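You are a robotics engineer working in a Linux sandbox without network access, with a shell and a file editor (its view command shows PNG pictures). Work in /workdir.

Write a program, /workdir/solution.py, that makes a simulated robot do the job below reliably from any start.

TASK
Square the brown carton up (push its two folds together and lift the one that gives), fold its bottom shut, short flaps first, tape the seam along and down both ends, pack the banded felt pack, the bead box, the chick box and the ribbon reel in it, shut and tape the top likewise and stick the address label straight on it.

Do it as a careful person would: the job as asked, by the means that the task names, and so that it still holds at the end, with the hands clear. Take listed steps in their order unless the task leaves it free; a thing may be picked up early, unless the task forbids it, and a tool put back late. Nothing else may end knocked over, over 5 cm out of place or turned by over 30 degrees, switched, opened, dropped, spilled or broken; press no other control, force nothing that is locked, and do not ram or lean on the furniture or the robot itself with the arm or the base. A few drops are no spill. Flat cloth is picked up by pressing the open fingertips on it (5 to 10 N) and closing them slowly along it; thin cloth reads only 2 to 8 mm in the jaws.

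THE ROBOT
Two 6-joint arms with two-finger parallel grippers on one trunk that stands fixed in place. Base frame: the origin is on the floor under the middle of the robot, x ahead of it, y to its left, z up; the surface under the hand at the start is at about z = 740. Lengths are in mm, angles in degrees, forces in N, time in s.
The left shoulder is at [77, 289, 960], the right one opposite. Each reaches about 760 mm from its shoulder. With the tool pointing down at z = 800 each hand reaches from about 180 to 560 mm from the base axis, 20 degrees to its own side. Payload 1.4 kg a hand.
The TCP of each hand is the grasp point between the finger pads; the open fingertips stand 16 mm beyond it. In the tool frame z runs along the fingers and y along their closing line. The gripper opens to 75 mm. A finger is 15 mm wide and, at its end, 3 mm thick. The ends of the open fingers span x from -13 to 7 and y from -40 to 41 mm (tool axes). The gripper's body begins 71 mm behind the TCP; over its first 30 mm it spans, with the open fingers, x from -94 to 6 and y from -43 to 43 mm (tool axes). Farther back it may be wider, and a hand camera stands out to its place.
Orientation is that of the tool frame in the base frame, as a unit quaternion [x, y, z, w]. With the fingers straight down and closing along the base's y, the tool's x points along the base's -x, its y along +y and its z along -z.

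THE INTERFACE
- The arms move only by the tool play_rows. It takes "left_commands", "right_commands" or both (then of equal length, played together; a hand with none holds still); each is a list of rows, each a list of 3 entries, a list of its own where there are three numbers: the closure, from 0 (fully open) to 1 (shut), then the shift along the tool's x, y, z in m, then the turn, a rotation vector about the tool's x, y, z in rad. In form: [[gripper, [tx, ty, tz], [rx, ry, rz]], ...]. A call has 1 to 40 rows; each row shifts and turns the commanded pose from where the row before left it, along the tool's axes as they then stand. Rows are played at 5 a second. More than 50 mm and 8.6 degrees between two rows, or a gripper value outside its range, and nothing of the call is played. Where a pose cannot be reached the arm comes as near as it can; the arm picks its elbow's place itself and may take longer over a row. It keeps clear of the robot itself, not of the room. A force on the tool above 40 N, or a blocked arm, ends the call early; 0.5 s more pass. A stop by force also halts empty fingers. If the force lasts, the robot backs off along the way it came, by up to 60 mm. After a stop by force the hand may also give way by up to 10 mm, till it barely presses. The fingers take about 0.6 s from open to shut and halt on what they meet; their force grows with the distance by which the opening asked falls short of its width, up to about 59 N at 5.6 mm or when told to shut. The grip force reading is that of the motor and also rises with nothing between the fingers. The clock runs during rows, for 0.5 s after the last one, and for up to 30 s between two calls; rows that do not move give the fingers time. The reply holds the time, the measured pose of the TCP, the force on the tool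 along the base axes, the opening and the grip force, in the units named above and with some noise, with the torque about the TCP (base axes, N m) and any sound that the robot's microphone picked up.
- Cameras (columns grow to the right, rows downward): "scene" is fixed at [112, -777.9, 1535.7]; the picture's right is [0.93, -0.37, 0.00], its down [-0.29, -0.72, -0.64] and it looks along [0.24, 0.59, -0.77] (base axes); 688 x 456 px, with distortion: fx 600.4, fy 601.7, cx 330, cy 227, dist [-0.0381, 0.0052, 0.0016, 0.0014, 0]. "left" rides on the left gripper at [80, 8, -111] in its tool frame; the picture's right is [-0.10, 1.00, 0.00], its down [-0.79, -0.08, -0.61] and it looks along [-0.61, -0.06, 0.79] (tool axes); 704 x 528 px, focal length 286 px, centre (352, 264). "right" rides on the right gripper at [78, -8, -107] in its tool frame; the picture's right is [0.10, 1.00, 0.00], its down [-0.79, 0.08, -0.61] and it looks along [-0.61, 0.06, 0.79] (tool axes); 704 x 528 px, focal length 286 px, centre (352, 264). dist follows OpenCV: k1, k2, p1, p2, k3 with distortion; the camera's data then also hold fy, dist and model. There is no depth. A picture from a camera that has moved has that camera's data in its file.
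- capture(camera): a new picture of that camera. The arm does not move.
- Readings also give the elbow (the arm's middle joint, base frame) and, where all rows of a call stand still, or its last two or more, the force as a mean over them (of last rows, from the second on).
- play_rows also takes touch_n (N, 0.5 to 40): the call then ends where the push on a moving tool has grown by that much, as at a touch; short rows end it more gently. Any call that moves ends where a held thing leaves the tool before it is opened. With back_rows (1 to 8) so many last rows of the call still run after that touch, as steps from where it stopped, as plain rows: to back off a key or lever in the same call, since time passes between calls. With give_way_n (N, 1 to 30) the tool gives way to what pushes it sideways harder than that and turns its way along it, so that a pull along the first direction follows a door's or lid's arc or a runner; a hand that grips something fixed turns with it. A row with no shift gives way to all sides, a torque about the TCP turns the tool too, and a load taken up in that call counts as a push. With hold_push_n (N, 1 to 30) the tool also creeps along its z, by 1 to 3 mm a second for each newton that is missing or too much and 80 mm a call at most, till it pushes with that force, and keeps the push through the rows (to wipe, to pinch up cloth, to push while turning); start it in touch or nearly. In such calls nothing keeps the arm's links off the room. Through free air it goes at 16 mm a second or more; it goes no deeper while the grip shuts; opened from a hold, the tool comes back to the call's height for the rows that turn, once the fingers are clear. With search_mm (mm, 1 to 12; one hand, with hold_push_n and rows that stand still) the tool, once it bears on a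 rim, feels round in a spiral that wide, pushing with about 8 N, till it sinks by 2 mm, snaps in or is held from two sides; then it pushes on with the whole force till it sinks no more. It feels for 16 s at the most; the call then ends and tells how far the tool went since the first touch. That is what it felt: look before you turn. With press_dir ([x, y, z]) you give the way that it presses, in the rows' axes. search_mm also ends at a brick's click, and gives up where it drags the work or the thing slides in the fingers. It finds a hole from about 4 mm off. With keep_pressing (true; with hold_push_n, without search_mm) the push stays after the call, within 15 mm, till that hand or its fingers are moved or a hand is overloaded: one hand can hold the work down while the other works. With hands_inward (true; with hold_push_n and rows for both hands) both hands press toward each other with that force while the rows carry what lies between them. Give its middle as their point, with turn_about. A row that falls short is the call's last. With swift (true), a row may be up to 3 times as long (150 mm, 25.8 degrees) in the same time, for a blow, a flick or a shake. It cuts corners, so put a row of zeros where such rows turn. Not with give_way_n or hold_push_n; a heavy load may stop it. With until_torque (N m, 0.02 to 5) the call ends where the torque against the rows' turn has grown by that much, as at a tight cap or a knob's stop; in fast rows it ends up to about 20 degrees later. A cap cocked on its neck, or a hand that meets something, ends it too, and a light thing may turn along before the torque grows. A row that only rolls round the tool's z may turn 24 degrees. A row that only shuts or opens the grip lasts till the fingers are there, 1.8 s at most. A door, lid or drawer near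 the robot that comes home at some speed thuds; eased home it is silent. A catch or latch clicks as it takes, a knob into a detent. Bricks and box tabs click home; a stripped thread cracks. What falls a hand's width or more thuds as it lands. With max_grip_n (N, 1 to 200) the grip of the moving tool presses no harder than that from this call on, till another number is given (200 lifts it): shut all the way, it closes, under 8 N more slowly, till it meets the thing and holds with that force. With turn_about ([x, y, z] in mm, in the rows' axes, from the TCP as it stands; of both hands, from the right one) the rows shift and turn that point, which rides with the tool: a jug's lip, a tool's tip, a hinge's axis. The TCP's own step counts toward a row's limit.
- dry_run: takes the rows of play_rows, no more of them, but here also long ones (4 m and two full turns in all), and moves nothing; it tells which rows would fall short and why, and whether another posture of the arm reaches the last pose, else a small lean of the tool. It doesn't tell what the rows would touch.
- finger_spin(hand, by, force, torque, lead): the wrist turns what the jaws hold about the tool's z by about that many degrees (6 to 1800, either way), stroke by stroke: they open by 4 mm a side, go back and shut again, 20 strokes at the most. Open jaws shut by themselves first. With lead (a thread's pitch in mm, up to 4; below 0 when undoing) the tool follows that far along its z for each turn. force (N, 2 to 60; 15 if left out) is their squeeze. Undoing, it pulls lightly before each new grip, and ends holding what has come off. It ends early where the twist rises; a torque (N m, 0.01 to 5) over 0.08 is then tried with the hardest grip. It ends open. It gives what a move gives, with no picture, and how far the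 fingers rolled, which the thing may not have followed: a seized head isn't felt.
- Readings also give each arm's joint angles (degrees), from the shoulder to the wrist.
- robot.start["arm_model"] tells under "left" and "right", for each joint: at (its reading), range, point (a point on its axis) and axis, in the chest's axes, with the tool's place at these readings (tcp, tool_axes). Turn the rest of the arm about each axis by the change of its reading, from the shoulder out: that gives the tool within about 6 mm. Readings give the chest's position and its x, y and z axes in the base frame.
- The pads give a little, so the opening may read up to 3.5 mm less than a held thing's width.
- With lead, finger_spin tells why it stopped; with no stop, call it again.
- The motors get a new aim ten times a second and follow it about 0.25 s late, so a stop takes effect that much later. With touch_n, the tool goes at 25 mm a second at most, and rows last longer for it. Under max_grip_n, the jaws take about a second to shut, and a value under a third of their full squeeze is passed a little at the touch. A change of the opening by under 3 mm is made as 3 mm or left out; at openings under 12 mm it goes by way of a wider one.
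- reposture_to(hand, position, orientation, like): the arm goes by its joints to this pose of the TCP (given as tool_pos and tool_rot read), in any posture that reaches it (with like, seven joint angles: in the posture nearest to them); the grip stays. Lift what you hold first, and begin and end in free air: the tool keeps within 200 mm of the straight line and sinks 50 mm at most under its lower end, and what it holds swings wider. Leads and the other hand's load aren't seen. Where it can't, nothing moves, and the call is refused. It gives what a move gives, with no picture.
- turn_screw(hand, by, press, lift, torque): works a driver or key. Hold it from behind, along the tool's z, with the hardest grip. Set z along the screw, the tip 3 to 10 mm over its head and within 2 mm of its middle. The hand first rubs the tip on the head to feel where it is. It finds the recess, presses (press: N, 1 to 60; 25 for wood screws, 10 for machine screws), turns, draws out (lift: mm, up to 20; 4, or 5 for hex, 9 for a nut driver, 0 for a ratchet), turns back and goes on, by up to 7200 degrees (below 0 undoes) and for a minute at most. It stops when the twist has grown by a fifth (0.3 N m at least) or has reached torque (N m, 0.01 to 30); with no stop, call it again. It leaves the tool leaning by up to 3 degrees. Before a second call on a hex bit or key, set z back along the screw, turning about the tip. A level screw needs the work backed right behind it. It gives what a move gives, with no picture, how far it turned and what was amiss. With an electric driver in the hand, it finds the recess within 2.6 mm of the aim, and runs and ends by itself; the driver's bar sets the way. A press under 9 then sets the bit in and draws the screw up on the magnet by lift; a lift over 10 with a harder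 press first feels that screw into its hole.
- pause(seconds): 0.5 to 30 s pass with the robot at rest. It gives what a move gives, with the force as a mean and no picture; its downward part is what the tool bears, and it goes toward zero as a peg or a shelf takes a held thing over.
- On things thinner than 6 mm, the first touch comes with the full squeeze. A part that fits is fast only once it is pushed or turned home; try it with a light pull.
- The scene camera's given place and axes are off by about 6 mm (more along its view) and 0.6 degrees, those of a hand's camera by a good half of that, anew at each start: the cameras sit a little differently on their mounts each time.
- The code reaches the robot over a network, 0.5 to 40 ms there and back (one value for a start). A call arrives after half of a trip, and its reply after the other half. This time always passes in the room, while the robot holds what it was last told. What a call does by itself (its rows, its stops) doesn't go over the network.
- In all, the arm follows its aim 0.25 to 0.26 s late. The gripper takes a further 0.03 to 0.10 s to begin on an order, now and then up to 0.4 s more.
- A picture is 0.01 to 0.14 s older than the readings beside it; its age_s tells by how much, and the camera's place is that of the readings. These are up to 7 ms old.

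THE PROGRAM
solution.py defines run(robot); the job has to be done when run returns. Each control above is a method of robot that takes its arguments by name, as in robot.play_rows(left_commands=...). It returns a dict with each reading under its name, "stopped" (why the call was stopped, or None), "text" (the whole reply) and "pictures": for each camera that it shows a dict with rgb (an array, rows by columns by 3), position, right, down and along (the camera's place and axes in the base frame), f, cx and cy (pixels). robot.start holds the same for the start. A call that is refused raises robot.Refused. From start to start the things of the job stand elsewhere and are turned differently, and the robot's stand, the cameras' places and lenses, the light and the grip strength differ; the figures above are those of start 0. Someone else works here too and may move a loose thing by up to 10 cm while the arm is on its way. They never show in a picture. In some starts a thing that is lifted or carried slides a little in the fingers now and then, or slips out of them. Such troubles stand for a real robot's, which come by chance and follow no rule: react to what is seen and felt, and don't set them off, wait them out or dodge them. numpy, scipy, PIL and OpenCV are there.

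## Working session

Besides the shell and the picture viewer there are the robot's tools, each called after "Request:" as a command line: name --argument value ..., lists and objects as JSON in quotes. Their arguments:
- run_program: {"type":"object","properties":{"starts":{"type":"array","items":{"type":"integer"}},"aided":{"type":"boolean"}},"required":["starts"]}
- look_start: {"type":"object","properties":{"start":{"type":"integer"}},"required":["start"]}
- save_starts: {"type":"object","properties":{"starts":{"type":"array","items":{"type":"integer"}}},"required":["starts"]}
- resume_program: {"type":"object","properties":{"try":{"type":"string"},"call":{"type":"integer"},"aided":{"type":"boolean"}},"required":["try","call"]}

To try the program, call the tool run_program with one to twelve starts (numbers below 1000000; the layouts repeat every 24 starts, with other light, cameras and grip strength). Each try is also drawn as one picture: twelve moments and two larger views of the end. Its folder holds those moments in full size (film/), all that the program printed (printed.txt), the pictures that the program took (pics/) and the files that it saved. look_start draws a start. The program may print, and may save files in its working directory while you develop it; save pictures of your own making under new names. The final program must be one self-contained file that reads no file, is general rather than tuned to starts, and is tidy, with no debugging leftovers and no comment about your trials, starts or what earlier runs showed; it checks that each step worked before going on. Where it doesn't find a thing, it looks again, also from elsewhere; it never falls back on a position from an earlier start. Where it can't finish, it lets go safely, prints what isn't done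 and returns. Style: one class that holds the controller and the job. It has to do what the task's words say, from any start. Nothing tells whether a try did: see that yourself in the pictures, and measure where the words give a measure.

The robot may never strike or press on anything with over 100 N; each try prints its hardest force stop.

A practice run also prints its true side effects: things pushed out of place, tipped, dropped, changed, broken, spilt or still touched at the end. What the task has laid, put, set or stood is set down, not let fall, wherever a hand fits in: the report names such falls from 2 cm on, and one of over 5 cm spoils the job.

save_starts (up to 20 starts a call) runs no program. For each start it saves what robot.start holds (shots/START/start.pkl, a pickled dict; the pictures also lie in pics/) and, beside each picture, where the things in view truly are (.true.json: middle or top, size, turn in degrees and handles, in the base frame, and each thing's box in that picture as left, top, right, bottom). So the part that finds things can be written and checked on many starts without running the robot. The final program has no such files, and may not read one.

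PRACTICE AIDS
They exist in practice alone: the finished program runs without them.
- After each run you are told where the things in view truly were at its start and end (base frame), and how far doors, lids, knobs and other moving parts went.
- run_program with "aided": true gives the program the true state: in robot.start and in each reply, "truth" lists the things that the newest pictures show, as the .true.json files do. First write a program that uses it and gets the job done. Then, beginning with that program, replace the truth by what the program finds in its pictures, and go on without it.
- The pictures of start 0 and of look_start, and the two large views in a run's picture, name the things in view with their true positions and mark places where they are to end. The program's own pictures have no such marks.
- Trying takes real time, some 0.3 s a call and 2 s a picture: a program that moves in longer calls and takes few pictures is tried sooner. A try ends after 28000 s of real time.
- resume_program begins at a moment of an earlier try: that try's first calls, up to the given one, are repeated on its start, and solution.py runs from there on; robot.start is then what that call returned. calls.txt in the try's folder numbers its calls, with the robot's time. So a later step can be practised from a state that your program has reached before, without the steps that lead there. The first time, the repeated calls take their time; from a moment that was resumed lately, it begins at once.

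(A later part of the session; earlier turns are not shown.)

```bash
cd /workdir && cat src/38_room.py src/40_square.py src/50_turn.py
```

```text
    # ------------------------------------------------------------------ making room

    def ashore(self, block):
        """How far a level block stays from the table's near and left edges; beyond them, zero."""
        return max(((spots(block)[:, :2] - self.corner) * vec(1, -1)).min(), 0)

    def gap(self, names, zones):
        """How far some things stay from some zones."""
        return min(block_gaps(spots(block), zones).min() for name in names for block in bulk(name, self.places[name]).values())

    def work_zones(self, work):
        """Where the opened carton stands while it is shut, is turned over, and stands while it is packed."""
        return [patch((*work, WORK_AZIMUTH), -135, 135, 100), patch((*work, 0), -125, 115, 95), patch(PACKING, -125, 125, 95)]

    def flat_zones(self, goal):
        """Where the flat carton and the fingers go as it is drawn to a place, squared there and taken to be shut."""
        start, squared = self.places["flat carton"], vec(*goal[:2] + SLIDE * heading(goal[2])[:2], goal[2])
        return ([patch(between(start, goal, share), -110, 260, 124) for share in np.linspace(0.1, 1, 6)] + [patch(goal, -145, 290, 25)]
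                + [patch(place, -115, 115, 120) for place in np.linspace(squared, (*self.work, WORK_AZIMUTH - 180), 4)[:3]])

    def choose_work(self, best):
        """The place near the best one for both hands at which the carton has the most room while it is shut."""

        def dislike(work):
            zones = self.work_zones(work)
            return (np.linalg.norm((work - best) / vec(12, 30)) ** 2 + np.maximum(25 - self.gap(["feeder"], zones), 0) / 3
                    + (self.ashore(patch((*work, WORK_AZIMUTH), -100, 100, 65)) == 0) * (450 - work[0]) / 5
                    + sum(self.gap([name], zones) < 0 for name in GOODS if name in self.blocks))

        self.work = min(best + np.column_stack(combinations((-10, 0, 10), range(-45, 31, 15))), key=dislike)

    def awkwardness(self, goal):
        """How ill a place suits the squaring: for the arms' reach, the table's edge and the things that are in the way."""
        steps = [(2, 0, 0, 14, 0), (2, 18, 1, 0, 0), (30, 6, 0, 0, 0), (80, 4, 0, 0, 0), (105, 4, 0, 0, SLIDE)]
        ways, zones = self.squaring(on_table(goal), steps, dict.fromkeys(SIDE, 0)), self.flat_zones(goal)
        fixed = self.surroundings("table", "carton", *GOODS)
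        shortfalls = [(16 - margin(way["aims"]).min()) / 5 for way in ways.values()]
        shortfalls += [(20 - self.clearance(hand, way["q"], fixed, way["opening"]).min()) / 8 for hand, way in ways.items()]
        shortfalls += [(15 - self.gap(["feeder", "gun"], zones)) / 6, (15 - self.gap(["feeder"], [patch(goal, SLIDE - 195, 0, 124)])) / 6,
                       (370 - goal[0]) / 15, 3 * (self.ashore(patch(goal, -125, 270, 70)) == 0)]
        return (np.maximum(shortfalls, 0) ** 2).sum()

    def squaring_place(self, leeway):
        """The flat carton's own place if that is nearly as good as the best one near it, else the best one."""
        place = self.places["flat carton"]
        best = min(np.column_stack(combinations(range(350, 451, 20), range(-240, -89, 25), (-96, -90))),
                   key=lambda goal: self.awkwardness(goal) + np.linalg.norm(goal - place) / 100 + np.linalg.norm(goal - FLAT_PLACE) / 70
                   + 0.7 * sum(self.gap([name], self.flat_zones(goal)) < 10 for name in GOODS))
        near = np.linalg.norm((place - best) * vec(1, 1, 2)) < 4 * leeway
        return place if near or self.awkwardness(place) < self.awkwardness(best) + leeway else best

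    def free_places(self, name, zones, near):
        """Places for a thing that lie clear of the zones and of the other things, the roomiest and nearest first."""
        others = [footprint(block) for block in self.surroundings("table", name)]
        x, y, azimuth = combinations(np.arange(200, 620, 15), np.arange(-110, 380, 15), range(-90, 90, 30))
        points = np.column_stack([x, y, 0 * x + TABLE])[:, None] + spots((0 * Z, np.eye(3), GOODS[name])) @ np.swapaxes(turn(Z, azimuth), 1, 2)
        room = block_gaps(points, others).min(1)
        free = block_gaps(points, others + zones).min(1) > 20
        dislike = np.maximum(55 - room, 0) / 8 + np.hypot(x - near[0], y - near[1]) / 60
        for index in np.flatnonzero(free)[np.argsort(dislike[free])]:
            place = vec(x[index], y[index], azimuth[index])
            if self.ashore(bulk(name, place)[name]) > 14:
                yield place

    def tidy(self, zones):
        for name in sorted(GOODS, key=lambda name: self.places[name][1]):
            self.achieve(f"move the {name} out of the way", lambda: self.move_thing(
                name, chain(self.free_places(name, zones, STORE), self.free_places(name, [], STORE))), lambda: self.gap([name], zones) >= 8)

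    def plan_drag(self, poses, arms, push=7, above=50):
        """Ways on which both hands press on a face, far apart, and draw it along; a function gives its middle and axes."""
        steps = [(0, above, 0), (0, 4, 0), *[(share, 0, push) for share in (0, 0.33, 0.67, 1)], (1, 4, 0), (1, above, 0)]
        tools, blocks, choices = ATTITUDES[ATTITUDES[:, 2, 2] < -cos(30)], self.surroundings("carton", "table"), []
        for arm in arms:
            arm = arm * np.sign((poses(0.33)[1] @ arm)[1])
            with suppress(Trouble):
                choices.append(self.plan_both("draw the carton", {hand: dict(point=TIP, opening=0, touching=True, knots=[
                    press_knot(poses(share)[0] + poses(share)[1] @ (height * Z + SIDE[hand] * arm), Z, force, blocks, tools)
                    for share, height, force in steps]) for hand in SIDE}))
                choices[-1]["left"]["cost"] += (200 - np.linalg.norm(arm)) / 4
        return min(choices, key=lambda ways: sum(way["cost"] for way in ways.values()), default={"left": None})

    def draw_flat(self, goal):
        def place(share):
            start = self.places["flat carton"]
            return between(start, goal, share * 45 / max(abs(goal[2] - start[2]), 45))

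        def face(share):
            origin, axes = on_table(place(share))
            return origin + axes @ vec(HALF_WIDTH, 0, 7), axes

        self.follow(self.approach("flat carton", lambda: self.plan_drag(face, DRAG_ARMS)), range(1, 8))
        self.note("flat carton", place(1))
        self.locate("flat carton")

    def make_room(self):
        """Move the goods that are in the way, and draw the flat carton to where the hands can square it."""
        self.choose_work(WORK)
        for leeway in (2.5, 2.5, 3, 4, 6, 8):
            goal = self.squaring_place(leeway)
            self.tidy(self.work_zones(self.work) + self.flat_zones(goal))
            if goal is self.places["flat carton"]:
                return
            self.draw_flat(goal)
        raise Trouble("the flat carton doesn't come to where it has room")

    # ------------------------------------------------------------------ squaring the carton

    def squaring(self, flat, steps, heights):
        """Ways on which the fingertips push the two folds together while the right one follows its fold up.

        The hands lean, with the jaws so far open that one fingertip stands on the table while the other is level with
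        the fold. A step holds the wall's angle, the push, the right hand's lift, a gap to the folds and a slide.
        """
        origin, (along, away, _) = flat[0], flat[1].T
        deg, push, lift, gap, slide = np.array(steps, float).T
        low = origin + times(slide - HALF_LENGTH, along) + CARD * Z
        high = low + times(2 * HALF_LENGTH + 2 * HALF_WIDTH * cos(deg), along) + times(2 * HALF_WIDTH * sin(deg), Z)
        diagonal, risen, slope = unit(high - low), np.clip((deg - 20) / 70, 0, 1.3), np.tan(np.radians(GAUGE_LEAN))
        climb = np.clip(deg - 55, 0, 20)
        plans = {"left": (low + times(climb * cos(deg) - gap, along) + times(climb * sin(deg), Z),
                          times(slope + 0.8 * risen, along) + times(0.15 * risen, away),
                          times(push * (diagonal @ along), along) - times(3 * (gap <= 0) * (deg < 50), Z)),
                 "right": (high + times(gap, along), times(0.45 * risen, away) - slope * along,
                           times(lift, Z) - times(push, diagonal))}
        ways = {}
        for hand, (place, lean, force) in plans.items():
            q = self.solve(hand, place + times(heights[hand], Z), frame(lean - Z, -away), GAUGE_TIP[hand])
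            ways[hand] = dict(q=q, aims=self.loaded(hand, q, force, GAUGE_TIP[hand]), opening=GAUGE[hand])
        return ways

    def open_up(self):
        """Push the folds together, lift the right one past the square and slide the carton to where it has room."""
        ways = self.approach("flat carton", lambda: self.squaring(
            on_table(self.places["flat carton"]), [(2, 0, 0, 14, 0)] * 3, dict.fromkeys(SIDE, vec(55, 20, -11))))
        flat = on_table(self.places["flat carton"])
        self.follow(ways, [1, 2], mm=6)
        heights = {hand: self.pose(hand, point=GAUGE_TIP[hand])[0][2] - self.pose(hand, ways[hand]["q"][2], GAUGE_TIP[hand])[0][2] - 11
                   for hand in SIDE}
        steps = [(deg, push * (1 + self.attempt / 10), lift, 0, 0) for deg, push, lift in (
            (2, 0, -3), (2, 3, -3), (2, 6, -2), (2, 12, 0), (2, 18, 1), (5, 18, 1), (9, 18, 1), (13, 17, 1), (20, 15, 1),
            (30, 12, 0), (45, 9, 0), (60, 6, 0))]
        steps += [(deg, 4, 0, 0, share * SLIDE) for deg, share in ((70, 0), (80, 0), (88, 0.5), (96, 1), (105, 1))]
        self.follow(self.squaring(flat, steps, heights), range(len(steps)), deg=2.5)
        return flat[0] + SLIDE * flat[1][:, 0], flat[1]

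    def overbend(self, flat):
        """The right fingertip bends the walls far past the square, so that they spring back to it."""
        origin, (along, away, _) = flat[0], flat[1].T
        self.lift_off("left", 70 * Z - 90 * along)
        self.park("left")
        deg = vec(112, 120, 127, 133, 137, 128, 120, 112, 104, 96, 88)
        radius = 2 * HALF_WIDTH + np.where(np.arange(11) > 4, 1.2 * np.maximum(125 - deg, 0), 0)
        place = origin + times(HALF_LENGTH + radius * cos(deg), along) + times(CARD + radius * sin(deg), Z)
        q = self.solve("right", place, self.pose("right")[1], GAUGE_TIP["right"])
        force = times(np.where(np.arange(11) > 4, np.clip((deg - 105) / 12, 0, 3), 4), -Z)
        ways = {"right": dict(q=q, aims=self.loaded("right", q, force, GAUGE_TIP["right"]))}
        self.track(ways, [0, 1, 2, 3, 4, 4], gain=0.5, most=7, mm=12)
        self.call("pause", seconds=20)
        self.follow(ways, range(5, 11), mm=18)
        self.lift_off("right", 30 * Z + 60 * along)

    def square(self):
        self.make_room()
        flat = self.open_up()
        self.overbend(flat)
        self.expect(lying(flat[0][:2], self.places["flat carton"][2] + 180), OPEN, OPEN)
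        self.locate("carton")

    # ------------------------------------------------------------------ turning the carton

    def flight(self, start, goal, roll, ends, size):
        """Poses (share of the way, centre, axes) in which the carton goes clear of the table, rolling about its x."""
        (centre, axes), (end_centre, end_axes) = start, goal
        swing = Rotation.from_matrix(end_axes @ (axes @ turn(X, roll)).T).as_rotvec()
        path = [(share, centre + (end_centre - centre) * share,
                 Rotation.from_rotvec(swing * share).as_matrix() @ axes @ turn(X, roll * share))
                for share in np.linspace(0, 1, 3 + int(abs(roll) / 18))]
        lifts = [TABLE + 20 - lowest_point(whole_carton(box, ends, size)) for _, *box in path]
        return [(share, c + Z * lift, a) for lift, (share, c, a) in zip(lifts, path)]

    def plan_stand(self, hand, start, goal, ends, size, bend=28.0):
        """A way on which one hand takes the lying carton by its upper near flap and stands it up.

        The hand comes from above, so the jaws first bend the flap up; the carton follows as it is lifted.
        """
        centre, axes = start
        hinge = vec(0, CARD / 2 - size[1], -HALF_HEIGHT)
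        tilted = axes @ turn(X, -bend)
        taken = centre + axes @ hinge - tilted @ hinge, tilted
        slant, side, along = combinations(range(-72, 73, 6), (1, -1), (-30, -15, 0, 15, 30))
        fingers = times(cos(slant), Z) + times(sin(slant), X)
        grip = frame(fingers, times(side, np.cross(Y, fingers)))
        point = hinge - (FLAP - 12) * Z + times(along, X)
        steps = ([(taken[0] + rise * Z, tilted, back, start) for rise, back in ((-18, 60), (-16, -12), (6, -12))]
                 + [(c, a, 0, (c, a)) for _, c, a in self.flight(taken, goal, bend - 90, ends, size)]
                 + [(goal[0] - 3 * Z, goal[1], 0, goal), (*goal, 50, goal)])
        knots = [dict(place=c + apply(a, point - back * fingers), axes=a @ grip, dislike=np.abs(along) / 60,
                      blocks=self.surroundings("carton") + tube(box, hinge, ends, size)) for c, a, back, box in steps]
        return self.plan(hand, knots, 0 * Z, 64, PARKED, rigid=True)

    def take_flap(self, hand):
        self.hold(hand, "flap")
        if not 0.8 < self.jaws(hand, 0) < 8:
            raise Trouble("the fingers missed the flap")

    def stand_up(self, goal, ends, size):
        """Stand the lying carton up; its poses go with the size, which tells whether it lies lengthwise or crosswise."""
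        twist = turn(Z, -90 * (size is CROSSWISE))
        ways = self.approach("carton", lambda: self.best_hand(
            lambda hand: self.plan_stand(hand, (self.box[0], self.box[1] @ twist), goal, ends, size)))
        (hand, way), = ways.items()
        last = len(way["q"]) - 1
        self.follow(ways, [1, 2])
        self.take_flap(hand)
        self.expect(upright(goal[0], goal[1] @ twist.T), OPEN, self.bends[1:5])
        self.follow(ways, range(3, last), mm=12, deg=4)
        self.let_go(hand, 30)
        self.follow(ways, [last], mm=12)
        self.locate("carton")

    def plan_squeeze(self, start, path, spot, squeeze):
        """Ways on which the fingertips hold the tall carton by its long walls while it goes through some poses.

        The poses are crosswise, each with the weight that a hand bears. The fingers hold only with their ends, so they
        have to point nearly straight at the walls.
        """
        steps = ([(*start, 0, gap, force) for gap, force in ((18, 0), (3, 0), (0, squeeze))] + [(*pose, 0, squeeze) for pose in path]
                 + [(*path[-1], gap, 0) for gap in (3, 28)])
        knots = {hand: [] for hand in SIDE}
        for centre, axes, weight, gap, force in steps:
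            blocks = self.surroundings("carton") + [whole_carton((centre, axes), (FLAP, 40), CROSSWISE + 40 * Y)]
            for hand in SIDE:
                out = -SIDE[hand] * axes[:, 0]
                knot = press_knot(centre + out * (CROSSWISE[0] + gap) + axes @ spot, out, force, blocks,
                                  ATTITUDES[ATTITUDES[:, :, 2] @ out < -cos(36)])
                knots[hand].append({**knot, "force": knot["force"] + weight * Z, "dislike": 8 * knot["dislike"]})
        return self.plan_both("squeeze the carton", {hand: dict(knots=knots[hand], point=TIP, opening=0, touching=True) for hand in SIDE})

    def lay_down(self):
        """Both hands lift the carton left of its middle, so that it turns by its own weight, and set it on its right end."""
        self.bring(self.work, WORK_AZIMUTH + 2)
        start = crosswise(self.box)

        def planner(azimuth):
            goal = lying(start[0][:2] + 40 * X[:2], azimuth, CROSSWISE)
            path = [(*pose, 0.5) for _, *pose in self.flight(start, goal, -90, (FLAP, 2), CROSSWISE)]
            return goal, self.plan_squeeze(start, path + [(goal[0] - 2 * Z, goal[1], 0)], vec(0, -55, -5), 8)

        goal, ways = first_way(planner, (80, 70, 90, 60))
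        self.approach("carton", lambda: ways)
        self.expect((goal[0], goal[1] @ turn(Z, 90)), SHUT, OPEN)
        self.follow(ways, range(1, len(ways["left"]["q"])), mm=8, deg=3.5)
        self.locate("carton")

    # ------------------------------------------------------------------ sliding the standing carton

    def plan_shift(self, hand, poses):
        """A way on which one hand takes the carton by a flap that stands up, and slides it; a function gives its poses."""
        folds = dict(zip(FLAPS, self.bends[1:5]))
        slant, side = combinations(range(-60, 61, 6), (1, -1))
        knots = []
        for share, back in [(0, 65), (0, 0), (0.33, 0), (0.67, 0), (1, 0), (1, 65)]:
            box, places, tools = poses(share), [], []
            for name in (name for name in FLAPS if folds[name] < 30):
                point, normal = on_flap(box, name, folds[name], FLAP - 14, off=0)
                fingers = times(cos(slant), unit(crease(box, name)[0] - point)) + times(sin(slant), np.cross(Z, crease(box, name)[1]))
                places.append(point - back * fingers)
                tools.append(frame(fingers, times(side, np.cross(normal, fingers))))
            knots.append(dict(place=np.vstack(places), axes=np.vstack(tools), dislike=np.tile(np.abs(slant) / 40, len(tools)),
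                              blocks=self.surroundings("carton") + open_carton(box, folds)))
        return self.plan(hand, knots, 0 * Z, 40, PARKED, rigid=True)

    def shift(self, place, swing):
        """Slide the carton to a place and turn it: by a flap if one stands up, else by its walls or on its top."""
        centre, axes = self.box

        def poses(share, height=0.0):
            return centre + share * vec(*place - centre[:2], 0) + height * Z, turn(Z, share * swing) @ axes

        if min(self.bends[1:5]) < 30:
            ways = self.approach("carton", lambda: self.best_hand(lambda hand: self.plan_shift(hand, poses)))
            hand, = ways
            self.settle(hand, ways[hand]["q"][1])
            self.take_flap(hand)
            self.follow(ways, [2, 3, 4], mm=10)
            self.let_go(hand, 40)
            self.follow(ways, [5], mm=15)
        elif min(self.bends[5:]) < 30:
            path = [(*crosswise(poses(share)), 0) for share in (0.33, 0.67, 1)]
            ways = first_way(lambda along: self.plan_squeeze(crosswise(self.box), path, vec(0, along, -10), 5), (-30, 0, -60, 30))
            self.follow(self.approach("carton", lambda: ways), range(1, 8))
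        else:
            self.follow(self.approach("carton", lambda: self.plan_drag(
                lambda share: poses(share, HALF_HEIGHT + CARD / 2), TOP_ARMS, 11, 75)), range(1, 8))
        self.expect(poses(1), self.bends[1:5], self.bends[5:], self.bends[0])
        self.locate("carton")

    def nudge(self, place):
        """Push the carton toward a place with one hand, by the middle of the wall that faces away from it."""
        centre, axes = self.box
        middle, out, _ = min((crease(self.box, name) for name in FLAPS), key=lambda wall: wall[1][:2] @ (place - centre[:2]))
        way, knots = out * (out[:2] @ (place - centre[:2])), []
        for share, gap in ((0, 25), (0, 4), (0.5, 0), (1, 0), (1, 25)):
            blocks = self.surroundings("carton") + placed(panels(0, self.bends[1:5], self.bends[5:]), centre + share * way, axes)
            knots.append(press_knot(vec(*middle[:2], centre[2]) + share * way + (CARD / 2 + gap) * out, out, 1.5 * (gap == 0), blocks))
        self.follow(self.approach("carton", lambda: self.best_hand(
            lambda hand: self.plan(hand, knots, TIP, 0, PARKED, touching=True))), range(1, 5))
        self.expect((centre + way, axes), self.bends[1:5], self.bends[5:], self.bends[0])
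        self.locate("carton")

    def bring(self, place, azimuth):
        """Bring the carton toward a place unless it is near enough; where the hands found no way it has to be nearer."""
        for _ in range(4):
            centre, axes = self.box
            distance, swing = np.linalg.norm(place - centre[:2]), (azimuth - arctan(axes[1, 0], axes[0, 0]) + 90) % 180 - 90
            if max(distance / 28, abs(swing) / 10) > (0.4 if self.cramped else 1):
                with suppress(NoWay):
                    first_way(lambda share: self.shift(centre[:2] + share * (place - centre[:2]), share * swing) if share
                              else self.nudge(place), (1, 0.5, 0) if distance > 28 else (1, 0.5))
```

```bash
cd /workdir && cat src/80_pack.py src/27_goods.py src/25_gun.py
```

```text
    # ------------------------------------------------------------------ the goods

    def plan_pick(self, hand, name, place, lean):
        """A way down to a thing, which the jaws take across its width; the hand leans by so much at the most."""
        centre, axes, half = bulk(name, place)[name]
        slanted = lean > 0
        tilt, roll, spin, aside = combinations(np.arange(-lean, lean + 1, 4), range(-20, 21, 10) if slanted else (0,), spins(half),
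                                               (-1, 0, 1) if slanted and half[0] > half[1] else (0,))
        tool = axes @ turn(Z, spin) @ DOWN @ turn(Y, tilt) @ turn(X, roll)
        tip = TIP + times(np.where(half[0] > half[1], 9, 2), X)
        depth = np.minimum(13 + np.abs(roll) / 2 + np.abs(tilt) / 10, 2 * half[2] - 5 - np.abs(roll) / 2 - 10 * np.abs(sin(tilt)))
        place = centre + times(half[2] - depth, Z) + times(aside * (half[0] - 17), axes[:, 0])
        knots = [dict(place=place + times(height, unit(Z - tool[:, :, 2])), axes=tool, blocks=self.surroundings(name),
                      dislike=np.abs(tilt) / 6 + np.abs(roll) / 3 + 6 * np.abs(aside)) for height in (80, 40, 0)]
        return self.plan(hand, knots, tip, min(2 * half[1] + 22, STROKE), PARKED, rigid=True, touching=True)

    def grip_on(self, hand, name, q):
        """The pose that a thing takes in the tool's frame when the jaws shut on it at these joint angles."""
        position, tool = self.pose(hand, q)
        return tool.T @ (self.blocks[name][0] - position) * vec(1, 0, 1), frame(tool[2] * vec(1, 0, 1), X + 0.01 * Z)

    def pick(self, hand, name, lean):
        """Take a thing and lift it."""
        way = self.approach(name, lambda: {hand: self.plan_pick(hand, name, self.places[name], lean)})[hand]
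        self.follow({hand: way}, [1], mm=15)
        self.settle(hand, way["q"][2])
        if self.attempt < 3 and not self.stays(name, hand):
            self.follow({hand: way}, [1, 0], mm=20)
            raise Trouble(f"the {name} isn't between the fingers")
        half, (point, held) = GOODS[name], self.grip_on(hand, name, self.angles(hand))
        squeeze, least = (9, 2 * half[1] - 18) if name == "felt pack" else (20, 2 * half[2] - 4)
        if not least < self.jaws(hand, 0, max_grip_n=squeeze) < 2 * half[1] + 4:
            self.let_go(hand, way["opening"])
            self.follow({hand: way}, [1, 0], mm=20)
            raise Trouble(f"the fingers missed the {name}")
        balls, self.way_back = filled(half), way
        self.hold(hand, name, (point, held), np.column_stack([point + balls[:, :3] @ held.T, balls[:, 3]]))
        self.follow({hand: way}, [1, 0], mm=20)

    def plan_set(self, hand, name, grip, place):
        """A way on which a held thing comes down on the table."""
        (point, held), (centre, axes, half) = grip, bulk(name, place)[name]
        knots = [dict(place=centre + height * Z, axes=axes @ turn(Z, spins(half)) @ held.T, blocks=self.surroundings("table", name))
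                 for height in (70, 20, 0)]
        return self.plan(hand, knots, point, 2 * half[1] + 14, PARKED, rigid=True)

    def pickers(self, name, place):
        """The ways of those hands that can take a thing at a place nearly as well as either, the best first."""
        ways = {hand: self.plan_pick(hand, name, place, MOST_LEAN) for hand in SIDE}
        hands = sorted(filter(ways.get, SIDE), key=lambda hand: ways[hand]["cost"])
        return {hand: ways[hand] for hand in hands if ways[hand]["cost"] < ways[hands[0]]["cost"] + 6 + 10 * self.attempt}

    def draw_clear(self, name, takeable):
        """Press on a thing that the jaws can't get at, and draw it to a place nearby at which they can."""
        others = [footprint(block) for block in self.surroundings("table", "back", name)]
        tools, push = ATTITUDES[ATTITUDES[:, 2, 2] < -cos(55)], 12 if name == "gun" else 5

        def room(place):
            blocks = bulk(name, place).values()
            return min(min(block_gaps(spots(block), others).min(), self.ashore(block) or -99) for block in blocks)

        def planner():
            start = self.places[name]
            centre, _, half = next(iter(bulk(name, start).values()))
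            shifts = [length * heading(deg) for length in (60, 100, 140, 180) for deg in (180, 150, 210, 120, 240, 90, 270, 30, 330)]
            for shift in shifts:
                if min(room(start + share * shift) for share in (0.3, 0.6, 1)) > min(room(start), 15) - 2 and takeable(start + 0.7 * shift):
                    knots = [press_knot(centre + share * shift + (half[2] + height) * Z, Z, force, self.within_reach(name), tools)
                             for share, height, force in ((0, 60, 0), (0, 4, 0), (0, 0, push), (0.5, 0, push), (1, 0, push), (0.9, 4, 0), (0.9, 60, 0))]
                    return self.best_hand(lambda hand: self.plan(hand, knots, TIP, 0, PARKED, touching=True))
            raise NoWay(f"the {name} lies out of reach")

        self.follow(self.approach(name, planner), range(1, 7))
        self.locate(name)

    def move_thing(self, name, places):
        """Take a thing to the first of some places that a hand can bring it to."""
        grips = {hand: self.grip_on(hand, name, way["q"][2]) for hand, way in self.pickers(name, self.places[name]).items()}
        if not grips:
            return self.draw_clear(name, lambda place: self.pickers(name, place))
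        for place in places:
            for hand, grip in grips.items():
                if self.plan_set(hand, name, grip, place):
                    self.pick(hand, name, MOST_LEAN)
                    return self.set_down(hand, chain([place], places))
        raise NoWay(f"there is no room for the {name}")

    def set_down(self, hand, places):
        """Set a held thing down at the first of some places that the hand can reach, else where it was taken."""
        name, grip = self.held[hand]
        ways = ((self.plan_set(hand, name, grip, place), place) for place in places)
        way, place = next((pair for pair in ways if pair[0]), (self.way_back, self.places[name]))
        self.park(OTHER[hand])
        self.arrive({hand: {**way, "opening": 0}})
        self.follow({hand: way}, [1], mm=15)
        self.settle(hand, way["q"][2])
        self.let_go(hand, way["opening"])
        self.note(name, place)
        self.follow({hand: way}, [1, 0], mm=20)

    def plan_stow(self, box, name, grip):
        """A way on which the right hand lowers a thing into the carton.

        The short flaps will sweep both ends of the carton, so the things lie in two stacks across its middle. The
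        hand nearly fills the carton; it leans so as to reach the sides.
        """
        (centre, axes), (point, held), half = box, grip, GOODS[name]
        side, out, under = STOWAGE[name]
        floor = TABLE + FLOOR + (2 * GOODS[under][2] if under else 0)
        last = axes @ turn(X, side * 18) @ frame(-Z, -X)
        place = vec(*centre[:2], floor + 3 + np.abs(last[2] @ held) @ half) + axes @ vec(6, side * out, 0) - last @ (point * Z)
        blocks = self.surroundings("carton") + open_carton(box, dict.fromkeys(FLAPS, 0))
        knots = []
        for height in (205, 170, 135, 105, 80, 60, 40, 22, 0):
            pitch, ahead, back, rise = combinations(np.arange(0, height / 5 + 1, 5), np.arange(0, height / 6 + 1, 8),
                                                    np.linspace(0, min(5 + height / 3, out), 4), (0,) if height else (0, 3, 6, 9, 12))
            knots.append(dict(place=place + times(height + rise, Z) + times(ahead, axes[:, 0]) - times(side * back, axes[:, 1]),
                              axes=axes @ turn(X, side * 18) @ turn(Y, -pitch) @ frame(-Z, -X), blocks=blocks,
                              dislike=rise / 3 + 3 * back * (height == 0)))
        way = self.plan("right", knots, 0 * Z, 2 * half[1] + 7, PARKED)
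        return way and {**way, "opening": 0}

    def stow(self):
        name, grip = self.held["right"]
        ways = self.approach("carton", lambda: {"right": self.plan_stow(self.box, name, grip)})
        self.follow(ways, [1, 2], mm=16)
        trim = self.track(ways, range(3, 9), gain=0.5, most=4, mm=12)
        self.let_go("right", 2 * GOODS[name][1] + 7)
        self.forget(name)
        self.follow(ways, range(7, -1, -1), trim=trim, mm=16)

    def handovers(self, name):
        """Places beside the carton from which the right hand can take a thing upright."""
        for y, x, azimuth in zip(*combinations((-40, -70, -10, 20), (400, 370, 430), (-20, -45, 5, 30, -70))):
            if self.ashore(bulk(name, (x, y, azimuth))[name]) > 10 and self.plan_pick("right", name, (x, y, azimuth), 0):
                yield vec(x, y, azimuth)

    def shows_inside(self, name, view):
        """Whether a thing's colour shows inside the open carton."""
        pixels = np.argwhere(view.mask(name))[:, ::-1]
        origin, axes = view.camera(self.error[view.hand])
        rays = view.rays(pixels) @ axes.T
        rim = origin + times((self.box[0][2] + HALF_HEIGHT - origin[2]) / rays[:, 2], rays)
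        return (np.abs((rim - self.box[0]) @ self.box[1]) < OUTSIDE + 5 * Z).all(1).sum() > 120

    def look_inside(self, name):
        self.park("left")
        return self.shows_inside(name, *self.overview(self.box[0] + 20 * Z, ["right"], 0))

    def pack(self, name):
        if self.attempt and self.look_inside(name):
            return self.forget(name)
        self.bring(PACKING[:2], PACKING[2])
        for _ in range(3):
            if not self.plan_pick("right", name, self.places[name], 0):
                self.move_thing(name, chain(self.handovers(name), self.free_places(name, [], WORK)))
        self.pick("right", name, 0)
        self.stow()
        if not (self.shows_inside(name, self.view("right")) or self.look_inside(name)):
            self.note(name, self.places[name])
            raise Trouble(f"the {name} doesn't show in the carton")


# The goods: half their sizes, and for each its side of the carton, how far out it lies and what it lies on.
GOODS = {"felt pack": vec(55.5, 26.5, 13), "bead box": vec(35, 22.5, 14), "chick box": vec(42.5, 20, 17.5),
         "ribbon reel": vec(27, 27, 12)}
STOWAGE = {"felt pack": (1, 31, None), "bead box": (1, 35, "felt pack"), "chick box": (-1, 37, None),
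           "ribbon reel": (-1, 33, "chick box")}
FLOOR, MOST_LEAN, STORE = 7.0, 52, vec(370, 130)
DOWN = frame(-Z, X)


def filled(half):
    """Balls (x, y, z, radius) that fill a flat block."""
    reach = half[:2] - half[2]
    x, y = combinations(np.linspace(-reach[0], reach[0], 4), (-reach[1], reach[1]))
    return np.column_stack([x, y, 0 * x, 0 * x + half[2]])


def spins(half):
    """The turns after which a thing lies as before."""
    return np.arange(0, 360, 15 if half[0] == half[1] else 180)


# The label: how far the fingertips reach on to it, how much its free part droops, and its place on the carton.
PINCH, DROOP, LABEL_SPOT = 14.0, 13.0, vec(0, -28, HALF_HEIGHT + CARD / 2)
LABEL_BALLS = np.array([(x, y, z, 22) for x in (-25, 25) for y, z in ((0, 40), (-12, 95), (12, 95))], float)


def label_knot(label, grips, pitch, place, blocks):
    """A knot at which the fingertips hold the label by its faces, at a place in its level axes; the jaws slope down."""
    centre, axes = label
    return dict(place=centre + apply(axes, place), axes=axes @ turn(X, -pitch) @ grips, blocks=blocks)


# The tape gun, in axes that start at its roller: x to its nose, y to the side of its roll, z up as it lies.
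ROLLER, GUN_HEIGHT, GUN_WEIGHT = 12.0, 29.0, 3.3
ON_WALL, ON_TOP = OUTSIDE[0] + ROLLER, HALF_HEIGHT + CARD / 2 + ROLLER
ROLL, GUN_MASS, GUN_GIVE = vec(-102, 58, 0), vec(-120, 60, -10), vec(1.1, 0, 0.3)
GUN_BALLS = np.array([(0, 0, z, ROLLER) for z in (-14, 0, 14)]
                     + [(ROLL[0] + 39 * cos(a), ROLL[1] + 39 * sin(a), z, 14) for a in range(0, 360, 30) for z in (-12, 12)]
                     + [(x, 32, 0, 16) for x in (-175, -210, -245, -280)]
                     + [(x, y, -26, 3) for x, y in ((-25, 0), (-55, 3), (-90, 5), (-125, 12), (-160, 15), (-25, 25), (-160, 70))])
TAPING_GRIP = vec(-178, 32, -7), frame(vec(sin(15), 0, -cos(15)), X)


def gun_blocks(gun):
    origin, axes = gun
    return {**{f"gun roll {number}": block for number, block in enumerate(disc(origin + axes @ ROLL, 53, GUN_HEIGHT))},
            "gun nose": (origin + axes @ vec(-72, 22, 0), axes, vec(86, 36, GUN_HEIGHT)),
            "gun handle": (origin + axes @ vec(-228, 32, 0), axes, vec(68, 10, 16))}


def lying_gun(place):
    return vec(*place[:2], TABLE + GUN_HEIGHT), turn(Z, place[2])


def rolling(tilt):
    """The axes of the gun as it rolls along x; at no tilt its nose points down."""
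    nose, side = vec(sin(tilt), 0, -cos(tilt)), vec(-cos(tilt), 0, -sin(tilt))
    return np.column_stack([nose, side, np.cross(nose, side)])


def hold_knot(box, height, force, blocks):
    """A knot at which the open fingertips press both long flaps down."""
    centre, axes = box
    tilt, side, swivel = combinations(range(-50, 51, 10), (1, -1), (-20, 0, 20))
    tool = turn(Z, swivel) @ frame(times(sin(tilt), axes[:, 0]) - times(cos(tilt), Z), times(side, axes[:, 0]))
    return dict(place=centre + times(HALF_HEIGHT + CARD / 2 + height + 7.5 * np.abs(tool[:, 2, 0]), Z), axes=tool,
                force=-force * Z, blocks=blocks, dislike=(tilt / 40) ** 2 + (swivel / 20) ** 2)
```

```bash
cd /workdir && cat src/35_look.py; sed -n 1,60p src/10_geometry.py
```

```text
    # ------------------------------------------------------------------ seeing

    def view(self, hand):
        """A new picture; the table in the camera's first one sets what counts as white."""
        picture = self.call("capture", camera=hand)["pictures"][hand]
        if hand not in self.white:
            view = View(hand, self.angles(hand), picture, 1)
            colours = view.sample(view.rgb, view.pixels(MAP[60:130, 60:250], self.error[hand])).reshape(-1, 3)
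            colours = colours[np.ptp(colours, axis=1) < 0.22 * colours.max(1)]
            self.white[hand] = np.median(colours[colours.sum(1) > 0.7 * np.percentile(colours.sum(1), 80)], 0)
        return View(hand, self.angles(hand), picture, self.white[hand])

    def from_above(self, views, masks, height):
        """A map of the share of the views in whose masks each spot at a height above the table lies."""
        votes, seen, points = 0, 0.02, MAP + height * Z
        for view, mask in zip(views, masks):
            pixels = view.pixels(points, self.error[view.hand])
            sight = view.camera(self.error[view.hand])[0] - points
            weight = unit(sight)[..., 2] ** 4 * np.nan_to_num(view.sample(mask | (1 - view.hidden()), pixels))
            votes, seen = votes + weight * np.nan_to_num(view.sample(mask, pixels)), seen + weight
        return np.float32(votes / seen)

    def search(self, views, name):
        """Places and turns at which a thing's colour shows from above, the best first."""
        model, scores = rigid_model(name, (0, 0, 0)), []
        top = max(centre[2] + np.abs(axes[2]) @ half for centre, axes, half in model["shape"](model["guess"]))
        share = self.from_above(views, [view.patches(model["colour"]) for view in views], top - TABLE - 3)
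        grid = np.stack(np.meshgrid(*[np.arange(-80, 81) * MAP_STEP] * 2, 0, indexing="ij"), -1)[:, :, 0]
        for deg in TURNS[name]:
            gaps = block_gaps(grid, [footprint(block) for block in model["shape"]((0, 0, deg))])
            inside, ring = gaps < 2, (gaps > 8) & (gaps < 30)
            scores.append(cv2.filter2D(share, -1, inside / inside.sum() - 0.7 * ring / ring.sum(), borderType=cv2.BORDER_CONSTANT))
        scores = np.array(scores)
        for _ in range(3):
            way, *cell = np.unravel_index(scores.argmax(), scores.shape)
            yield vec(*MAP[tuple(cell)][:2], TURNS[name][way])
            scores[:, np.linalg.norm(MAP - MAP[tuple(cell)], axis=-1) < 70] = -1

    def fit(self, views, models, slack, gates=GATES, hints=()):
        """Fit things to the outlines in some views, and with them the errors of the arms that took the views.

        A model holds a colour, a function that gives blocks, a guess of its arguments and how far they may be off.
        Gates tell, in falling order, by how many pixels an outline may miss. A hint gives residuals of an arm's errors.
        Tells for each thing its arguments and how many points of outline agree with it.
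        """
        hands = {view.hand for view in views}
        state = {**{name: model["guess"] for name, model in models.items()}, **{hand: self.error[hand] for hand in hands}}
        guess, spread = {**state, **self.calibration}, {**{name: model["spread"] for name, model in models.items()}, **dict.fromkeys(hands, slack)}
        edges = {name: [view.outline(model["colour"]) for view in views] for name, model in models.items()}
        owner = {name: np.repeat(np.arange(len(views)), [edge.shape[1] for edge in edges[name]]) for name in models}
        edges = {name: np.concatenate(edges[name], 1) for name in models}

        def misses(state, chosen, side=0):
            origins, axes = (np.array(part) for part in zip(*[view.camera(state[view.hand]) for view in views]))
            return [views[0].focal * ray_gaps(origins[owner[name][some]], apply(axes[owner[name][some]], edges[name][side, some]),
                                              models[name]["shape"](state[name])) for name, some in chosen.items()]

        def residuals(state):
            return np.concatenate([weights * np.concatenate(misses(state, chosen))] + [hint(state) for hint in hints]
                                  + [(state[key] - guess[key]) / spread[key] for key in state])

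        every = {name: np.arange(len(owner[name])) for name in models}
        for gate in gates:
            chosen, weights = {}, []
            for name, miss, outer in zip(models, misses(state, every), misses(state, every, 1)):
                some = np.flatnonzero((np.abs(miss) < 2.5 * gate) & (outer - miss > 0.5))
                chosen[name] = some = some[::1 + len(some) // 500]
                trust = 1 / (1 + (miss[some] / gate) ** 2) ** 2
                total = np.bincount(owner[name][some], trust, len(views))[owner[name][some]]
                weights.append(np.sqrt(trust * np.minimum(8 / total, 0.5)) / max(0.7, gate / 6))
            weights, free = np.concatenate(weights), [(key, step) for key in state for step in np.diag(spread[key]) if step.max() > 0.02]
            now = residuals(state)
            slopes = np.array([residuals({**state, key: state[key] + step / 100}) - now for key, step in free]).T * 100
            for (key, step), amount in zip(free, np.linalg.lstsq(slopes, -now, rcond=None)[0]):
                state[key] = state[key] + amount * step
        self.error = {**self.error, **{hand: state[hand] for hand in hands}}
        return {name: (state[name], np.sum((np.abs(miss) < 1.5) & (outer - miss > 0.5)))
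                for name, miss, outer in zip(models, misses(state, every), misses(state, every, 1))}

    def match(self, views, colour, blocks):
        """How well blocks agree with the views, up to 1: their colour fills them and ends at their outline."""
        pixels = np.stack(np.meshgrid(np.arange(3, 704, 5), np.arange(3, 528, 5)), -1).reshape(-1, 2)
        counts = np.zeros((2, 2))
        for view in views:
            origin, axes = view.camera(self.error[view.hand])
            gaps = view.focal * ray_gaps(origin[None], view.rays(pixels) @ axes.T, blocks)
            filled, plain, hidden = (image[pixels[:, 1], pixels[:, 0]] for image in (view.patches(colour), view.mask(colour), view.hidden()))
            shown = (hidden == 0) | (plain == 1)
            for row, (zone, right) in enumerate((((-12 < gaps) & (gaps < -2), filled), ((2 < gaps) & (gaps < 12), 1 - plain))):
                counts[row] += right[zone & shown].sum(), (zone & shown).sum()
        return (counts[:, 0] / (counts[:, 1] + 3)).sum() - 1

    def best_fit(self, views, model, shifts, slack=0 * SLACK):
        """Fit a thing from several guesses; tells how well the best fit matches, and its arguments."""
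        fits = []
        for shift in shifts:
            guess = model["guess"] + np.pad(shift, (0, len(model["guess"]) - 3))
            self.error = {**self.error, **{view.hand: self.calibration[view.hand] for view in views}}
            arguments, count = self.fit(views, {"thing": {**model, "guess": guess}}, slack + 0.001)["thing"]
            fits.append((count, arguments, self.error))
        _, arguments, self.error = max(fits, key=lambda fit: fit[0])
        return self.match(views, model["colour"], model["shape"](arguments)), arguments

    def find(self, views, name):
        """Search the whole table for a thing; tells how well it matches, and its place."""
        turns = (0, 45, 90, 135) if name.endswith("box") else (0,)
        fits = []
        for place in self.search(views, name):
            fits.append(self.best_fit(views, rigid_model(name, place), [deg * Z for deg in turns]))
            if fits[-1][0] > FAIR_MATCH:
                break
        return max(fits, key=lambda fit: fit[0])

    def right_way_round(self, views, place):
        """The flat carton's outline is the same after half a turn, but the slots between its flaps lie off its middle."""
        other = vec(*place[:2] + 2 * HALF_WIDTH * heading(place[2])[:2], place[2] + 180)
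        across, along = combinations((-100, -85, -70, 70, 85, 100), range(34, 47, 2))
        slots = np.column_stack([along, across, 10 + 0 * along]).reshape(6, -1, 3)

        def darkness(place):
            origin, axes = on_table(place)
            values = np.vstack([view.sample(view.value, view.pixels(origin + slots @ axes.T, self.error[view.hand])) for view in views])
            return np.nanmedian(values.min(1) / values.max(1))

        return min((place, other), key=darkness)

    def note(self, name, place):
        self.places[name] = place
        self.blocks.update(bulk(name, place))

    def expect(self, box, upper, lower, skew=0.0):
        """Note the opened carton's pose, the angles of its flaps and its skew."""
        self.box, self.bends = box, np.r_[skew, upper, lower]
        self.forget("carton")
        self.blocks.update({f"carton {number}": block for number, block in enumerate(placed(panels(skew, upper, lower), *box))})

    def model(self, name):
        return carton_model(self.box, self.bends) if name == "carton" else rigid_model(name, self.places[name])

    def adopt(self, name, arguments):
        if name == "carton":
            centre, axes = self.box
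            self.expect((vec(*arguments[:2], centre[2]), turn(Z, arguments[2]) @ axes), arguments[4:8], arguments[8:], arguments[3])
        else:
            self.note(name, arguments)
        if "carton" in name:
            self.last_seen = self.box, self.bends

    def recall(self, box, bends):
        """Take the carton to be as it was at some time, flat or opened, and tell by which name it goes then."""
        if box:
            self.expect(box, bends[1:5], bends[5:], bends[0])
            return "carton"
        self.box = self.bends = None
        self.forget("carton")
        self.note("flat carton", self.places["flat carton"])
        return "flat carton"

    def corners(self, name):
        """Points that move with a thing."""
        model = self.model(name)
        return np.array([centre for centre, _, _ in model["shape"](model["guess"])[:4]])

    def overview(self, target, hands=SIDE, slant=1.0):
        """Views of a spot from afar, one from each hand that is free and can get there."""
        sight, tasks = ATTITUDES @ SIGHT, {}
        for hand in hands:
            if not self.held[hand]:
                wish = unit(slant * (0.5 * X - 0.8 * SIDE[hand] * Y) - 1.4 * Z)
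                place = target - 340 * sight
                dislike = 40 * (1 - sight @ wish) + ((self.solve(hand, place, ATTITUDES, CAMERA) - PARKED) ** 2).sum(1) / 2500
                task = dict(knots=[dict(place=place, axes=ATTITUDES, dislike=dislike, blocks=self.surroundings())],
                            point=CAMERA, opening=STROKE)
                way = self.plan(hand, **task)
                tasks.update({hand: task} if way and way["cost"] < 16 else {})
        if not tasks:
            raise NoWay("the hands find no way to look")
        ways = self.plan_both("look", tasks) if len(tasks) == 2 else {
            hand: self.plan_one(hand, "look", **task) for hand, task in tasks.items()}
        self.arrive(ways)
        return [self.view(hand) for hand in ways]

    def glance(self, name, hands):
        """Look at a thing from where the hands are; tells whether it shows near its place."""
        views, model = [self.view(hand) for hand in hands], self.model(name)
        score, arguments = self.best_fit(views, {**model, "spread": np.minimum(model["spread"], 3)}, [0 * Z], SLACK)
        if score < GOOD_MATCH:
            score, arguments = self.best_fit(views, model, [0 * Z], SLACK)
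        if name == "carton":
            self.error = dict(self.calibration)
            return score > FAIR_MATCH and np.linalg.norm((arguments - model["guess"])[:3] * vec(1, 1, 1.5)) < 7
        if score > FAIR_MATCH:
            self.note(name, arguments)
        return score > FAIR_MATCH

    def stays(self, name, hand):
        """Whether a thing still shows at its place as a hand is about to take it."""
        model, error = self.model(name), self.error
        score, place = self.best_fit([self.view(hand)], {**model, "spread": vec(5, 5, 3)}, [0 * Z], SLACK)
        self.error = error
        return score > FAIR_MATCH and np.linalg.norm((place - model["guess"])[:2]) < 10

    def find_opened(self, views, model):
        """Search for the opened carton round its place, and where the most of its colour shows."""
        share = cv2.blur(self.from_above(views, [view.patches("carton") for view in views], HALF_HEIGHT), (41, 41))
        shift = (MAP[np.unravel_index(share.argmax(), share.shape)] - self.box[0]) * (1 - Z)
        return self.best_fit(views, model, SHIFTS + [shift + deg * Z for deg in (0, -30, 30)])

    def spot(self, views, name):
        """Look for a thing in some views, near its place first; tells how well it matches, and its model's arguments."""
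        model = self.model(name)
        score, arguments = self.best_fit(views, model, [0 * Z])
        if score < GOOD_MATCH + 0.1 * (name == "carton"):
            other = self.find_opened(views, model) if name == "carton" else self.find(views, name)
            score, arguments = other if other[0] > score + 0.03 else (score, arguments)
        return score, self.right_way_round(views, arguments) if name == "flat carton" and score > GOOD_MATCH else arguments

    def locate(self, name):
        """Look for a thing from afar, at last from all round, and tell the views that show it.

        The carton may be as it is expected to be, or still as it was last seen.
        """
        target, states = self.corners(name).mean(0), [(self.box, self.bends)]
        if "carton" in name and self.last_seen[1] is not self.bends:
            states.append(self.last_seen)
        for look in (lambda: self.overview(target), lambda: self.overview(target, slant=0.3), self.tour):
            with suppress(Trouble):
                views, found = look(), []
                for state in states:
                    if not found or found[0][0] < SURE_MATCH:
                        found.append((*self.spot(views, self.recall(*state) if "carton" in name else name), state))
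                score, arguments, state = max(found, key=lambda fit: fit[0])
                good = score > (FAIR_MATCH if name in GOODS else GOOD_MATCH - 0.1 * ("carton" not in name))
                if "carton" in name:
                    name = self.recall(*(state if good else states[0]))
                if good:
                    self.adopt(name, arguments)
                    return views
        raise Trouble(f"the {name} can't be found as it should be")

    def on_top(self, views):
        """Maps, one for each view, of how strong the colour of the carton's top is, in steps of 2 mm from its middle."""
        centre, axes = self.box
        grid = np.stack(np.meshgrid(np.arange(-104, 105, 2), np.arange(-74, 75, 2), HALF_HEIGHT + CARD / 2, indexing="ij"), -1)[:, :, 0]
        return np.array([view.sample(view.saturation, view.pixels(centre + grid @ axes.T, self.error[view.hand])) for view in views])

    def tour(self, scatter=0.0):
        """Views of the whole table from both hands."""
        views = []
        for hand in ("right", "left"):
            self.park(OTHER[hand])
            for q in SURVEY[hand] + scatter * self.random.normal(size=np.shape(SURVEY[hand])):
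                if margin(q) > 1 and self.clearance(hand, q, self.surroundings()) > 5:
                    with suppress(Trouble):
                        self.travel({hand: q}, {hand: self.opening[hand] if self.held[hand] else STROKE})
                        views.append(self.view(hand))
        return views

    def survey(self, views):
        """Find all things, and with them the errors of both arms."""
        hints = [fingertip_hint([view for view in views if view.hand == hand]) for hand in SIDE]
        name = "flat carton"
        place = self.fit(views, {name: rigid_model(name, next(self.search(views, name)))}, UNKNOWN, GATES, hints)[name][0]
        self.calibration = self.error
        models = {name: rigid_model(name, self.right_way_round(views, place))}
        models.update({name: rigid_model(name, self.find(views, name)[1]) for name in TURNS if name not in models})
        self.calibration = dict.fromkeys(SIDE, np.zeros(15))
        for name, (place, _) in self.fit(views, models, UNKNOWN, GATES[2:], hints).items():
            self.note(name, place)
        self.calibration = self.error
        bare = self.from_above(views, [np.uint8((view.saturation < 0.12) & (view.value > 0.55)) for view in views], 0) > 0.6
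        covered = block_gaps(MAP, [footprint(block) for name, place in self.places.items() for block in bulk(name, place).values()]) < 0
        self.corner = table_corner(cv2.morphologyEx(np.uint8(bare | covered), cv2.MORPH_CLOSE, np.ones((15, 15))))
        return {name: self.match(views, model["colour"], model["shape"](self.places[name])) for name, model in models.items()}
"""Square up a flat carton, tape its bottom, pack it, tape its top and label it.

Lengths are in mm, angles in degrees and forces in N, all in the base frame.
"""
import re
from contextlib import suppress
from itertools import chain

import cv2
import numpy as np
from scipy.spatial.transform import Rotation

X, Y, Z = np.eye(3)
TABLE = 740.0
SIDE = {"left": 1, "right": -1}
OTHER = {"left": "right", "right": "left"}

# The arms: link lengths, joint ranges and joint stiffness (N m per rad).
UPPER_ARM, FOREARM, ELBOW_BEND, WRIST = 264.0, 252.2, 13.76, 73.9
WRIST_TO_TCP = np.array([44.0, 0.0, 166.4])
LOWEST = np.array([-148.0, -88.0, 31.0, -88.0, 2.0, -118.0])
HIGHEST = np.array([173.0, 118.0, 175.0, 88.0, 178.0, 118.0])
STIFFNESS = np.array([80.0, 80.0, 80.0, 10.0, 10.0, 10.0])
FLEX = np.array([(0, 0.75, 0, 0, 0, 0), (0, 0.45, 0.95, 0, 0, 0), (0, 0.14, 0.3, 0.5, 0, 0), (0, 0, 0, 0, -0.45, 0),
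                 (0, -0.7, -0.1, 0, 0, 0)])
PARKED = np.array([-20.0, -10.0, 100.0, 60.0, 90.0, 0.0])
STROKE = 75.0
ARMS_APART = 30.0
NO_LOAD = np.zeros((0, 4))
ATTEMPTS = 5

# The hand as balls: a finger in rows of (z, x from, x to, radius), the rest as (x, y, z, radius).
FINGER_ROWS = ((14, -6, 5, 2), (4, -17, 3, 3.5), (-8, -27, 2, 5), (-22, -38, 0, 7), (-37, -56, -3, 10),
               (-56, -81, -6, 13.5))
HAND_BALLS = ([(x, y, -90, 22) for x in (-74, -44, -14) for y in (-25, 25)]
              + [(-44, 0, z, 33) for z in (-120, -145, -166)]
              + [(x, 0, -119, 10) for x in (5, 25, 45, 62)] + [(88, 0, -119, 24)])

# The carton: half the distances between its creases, its card and its flaps.
HALF_LENGTH, HALF_WIDTH, HALF_HEIGHT, SHORT_CREASE = 110.0, 75.0, 48.0, 44.9
CARD, FLAP, FLAP_TORQUE = 3.5, 76.0, 380.0


class Trouble(Exception):
    """A step of the job can't be done."""


class NoWay(Trouble):
    """The arms can't get at something."""


class Stuck(Exception):
    """A step has failed again and again."""


def vec(*values):
    return np.array(values, float)


def unit(v):
```

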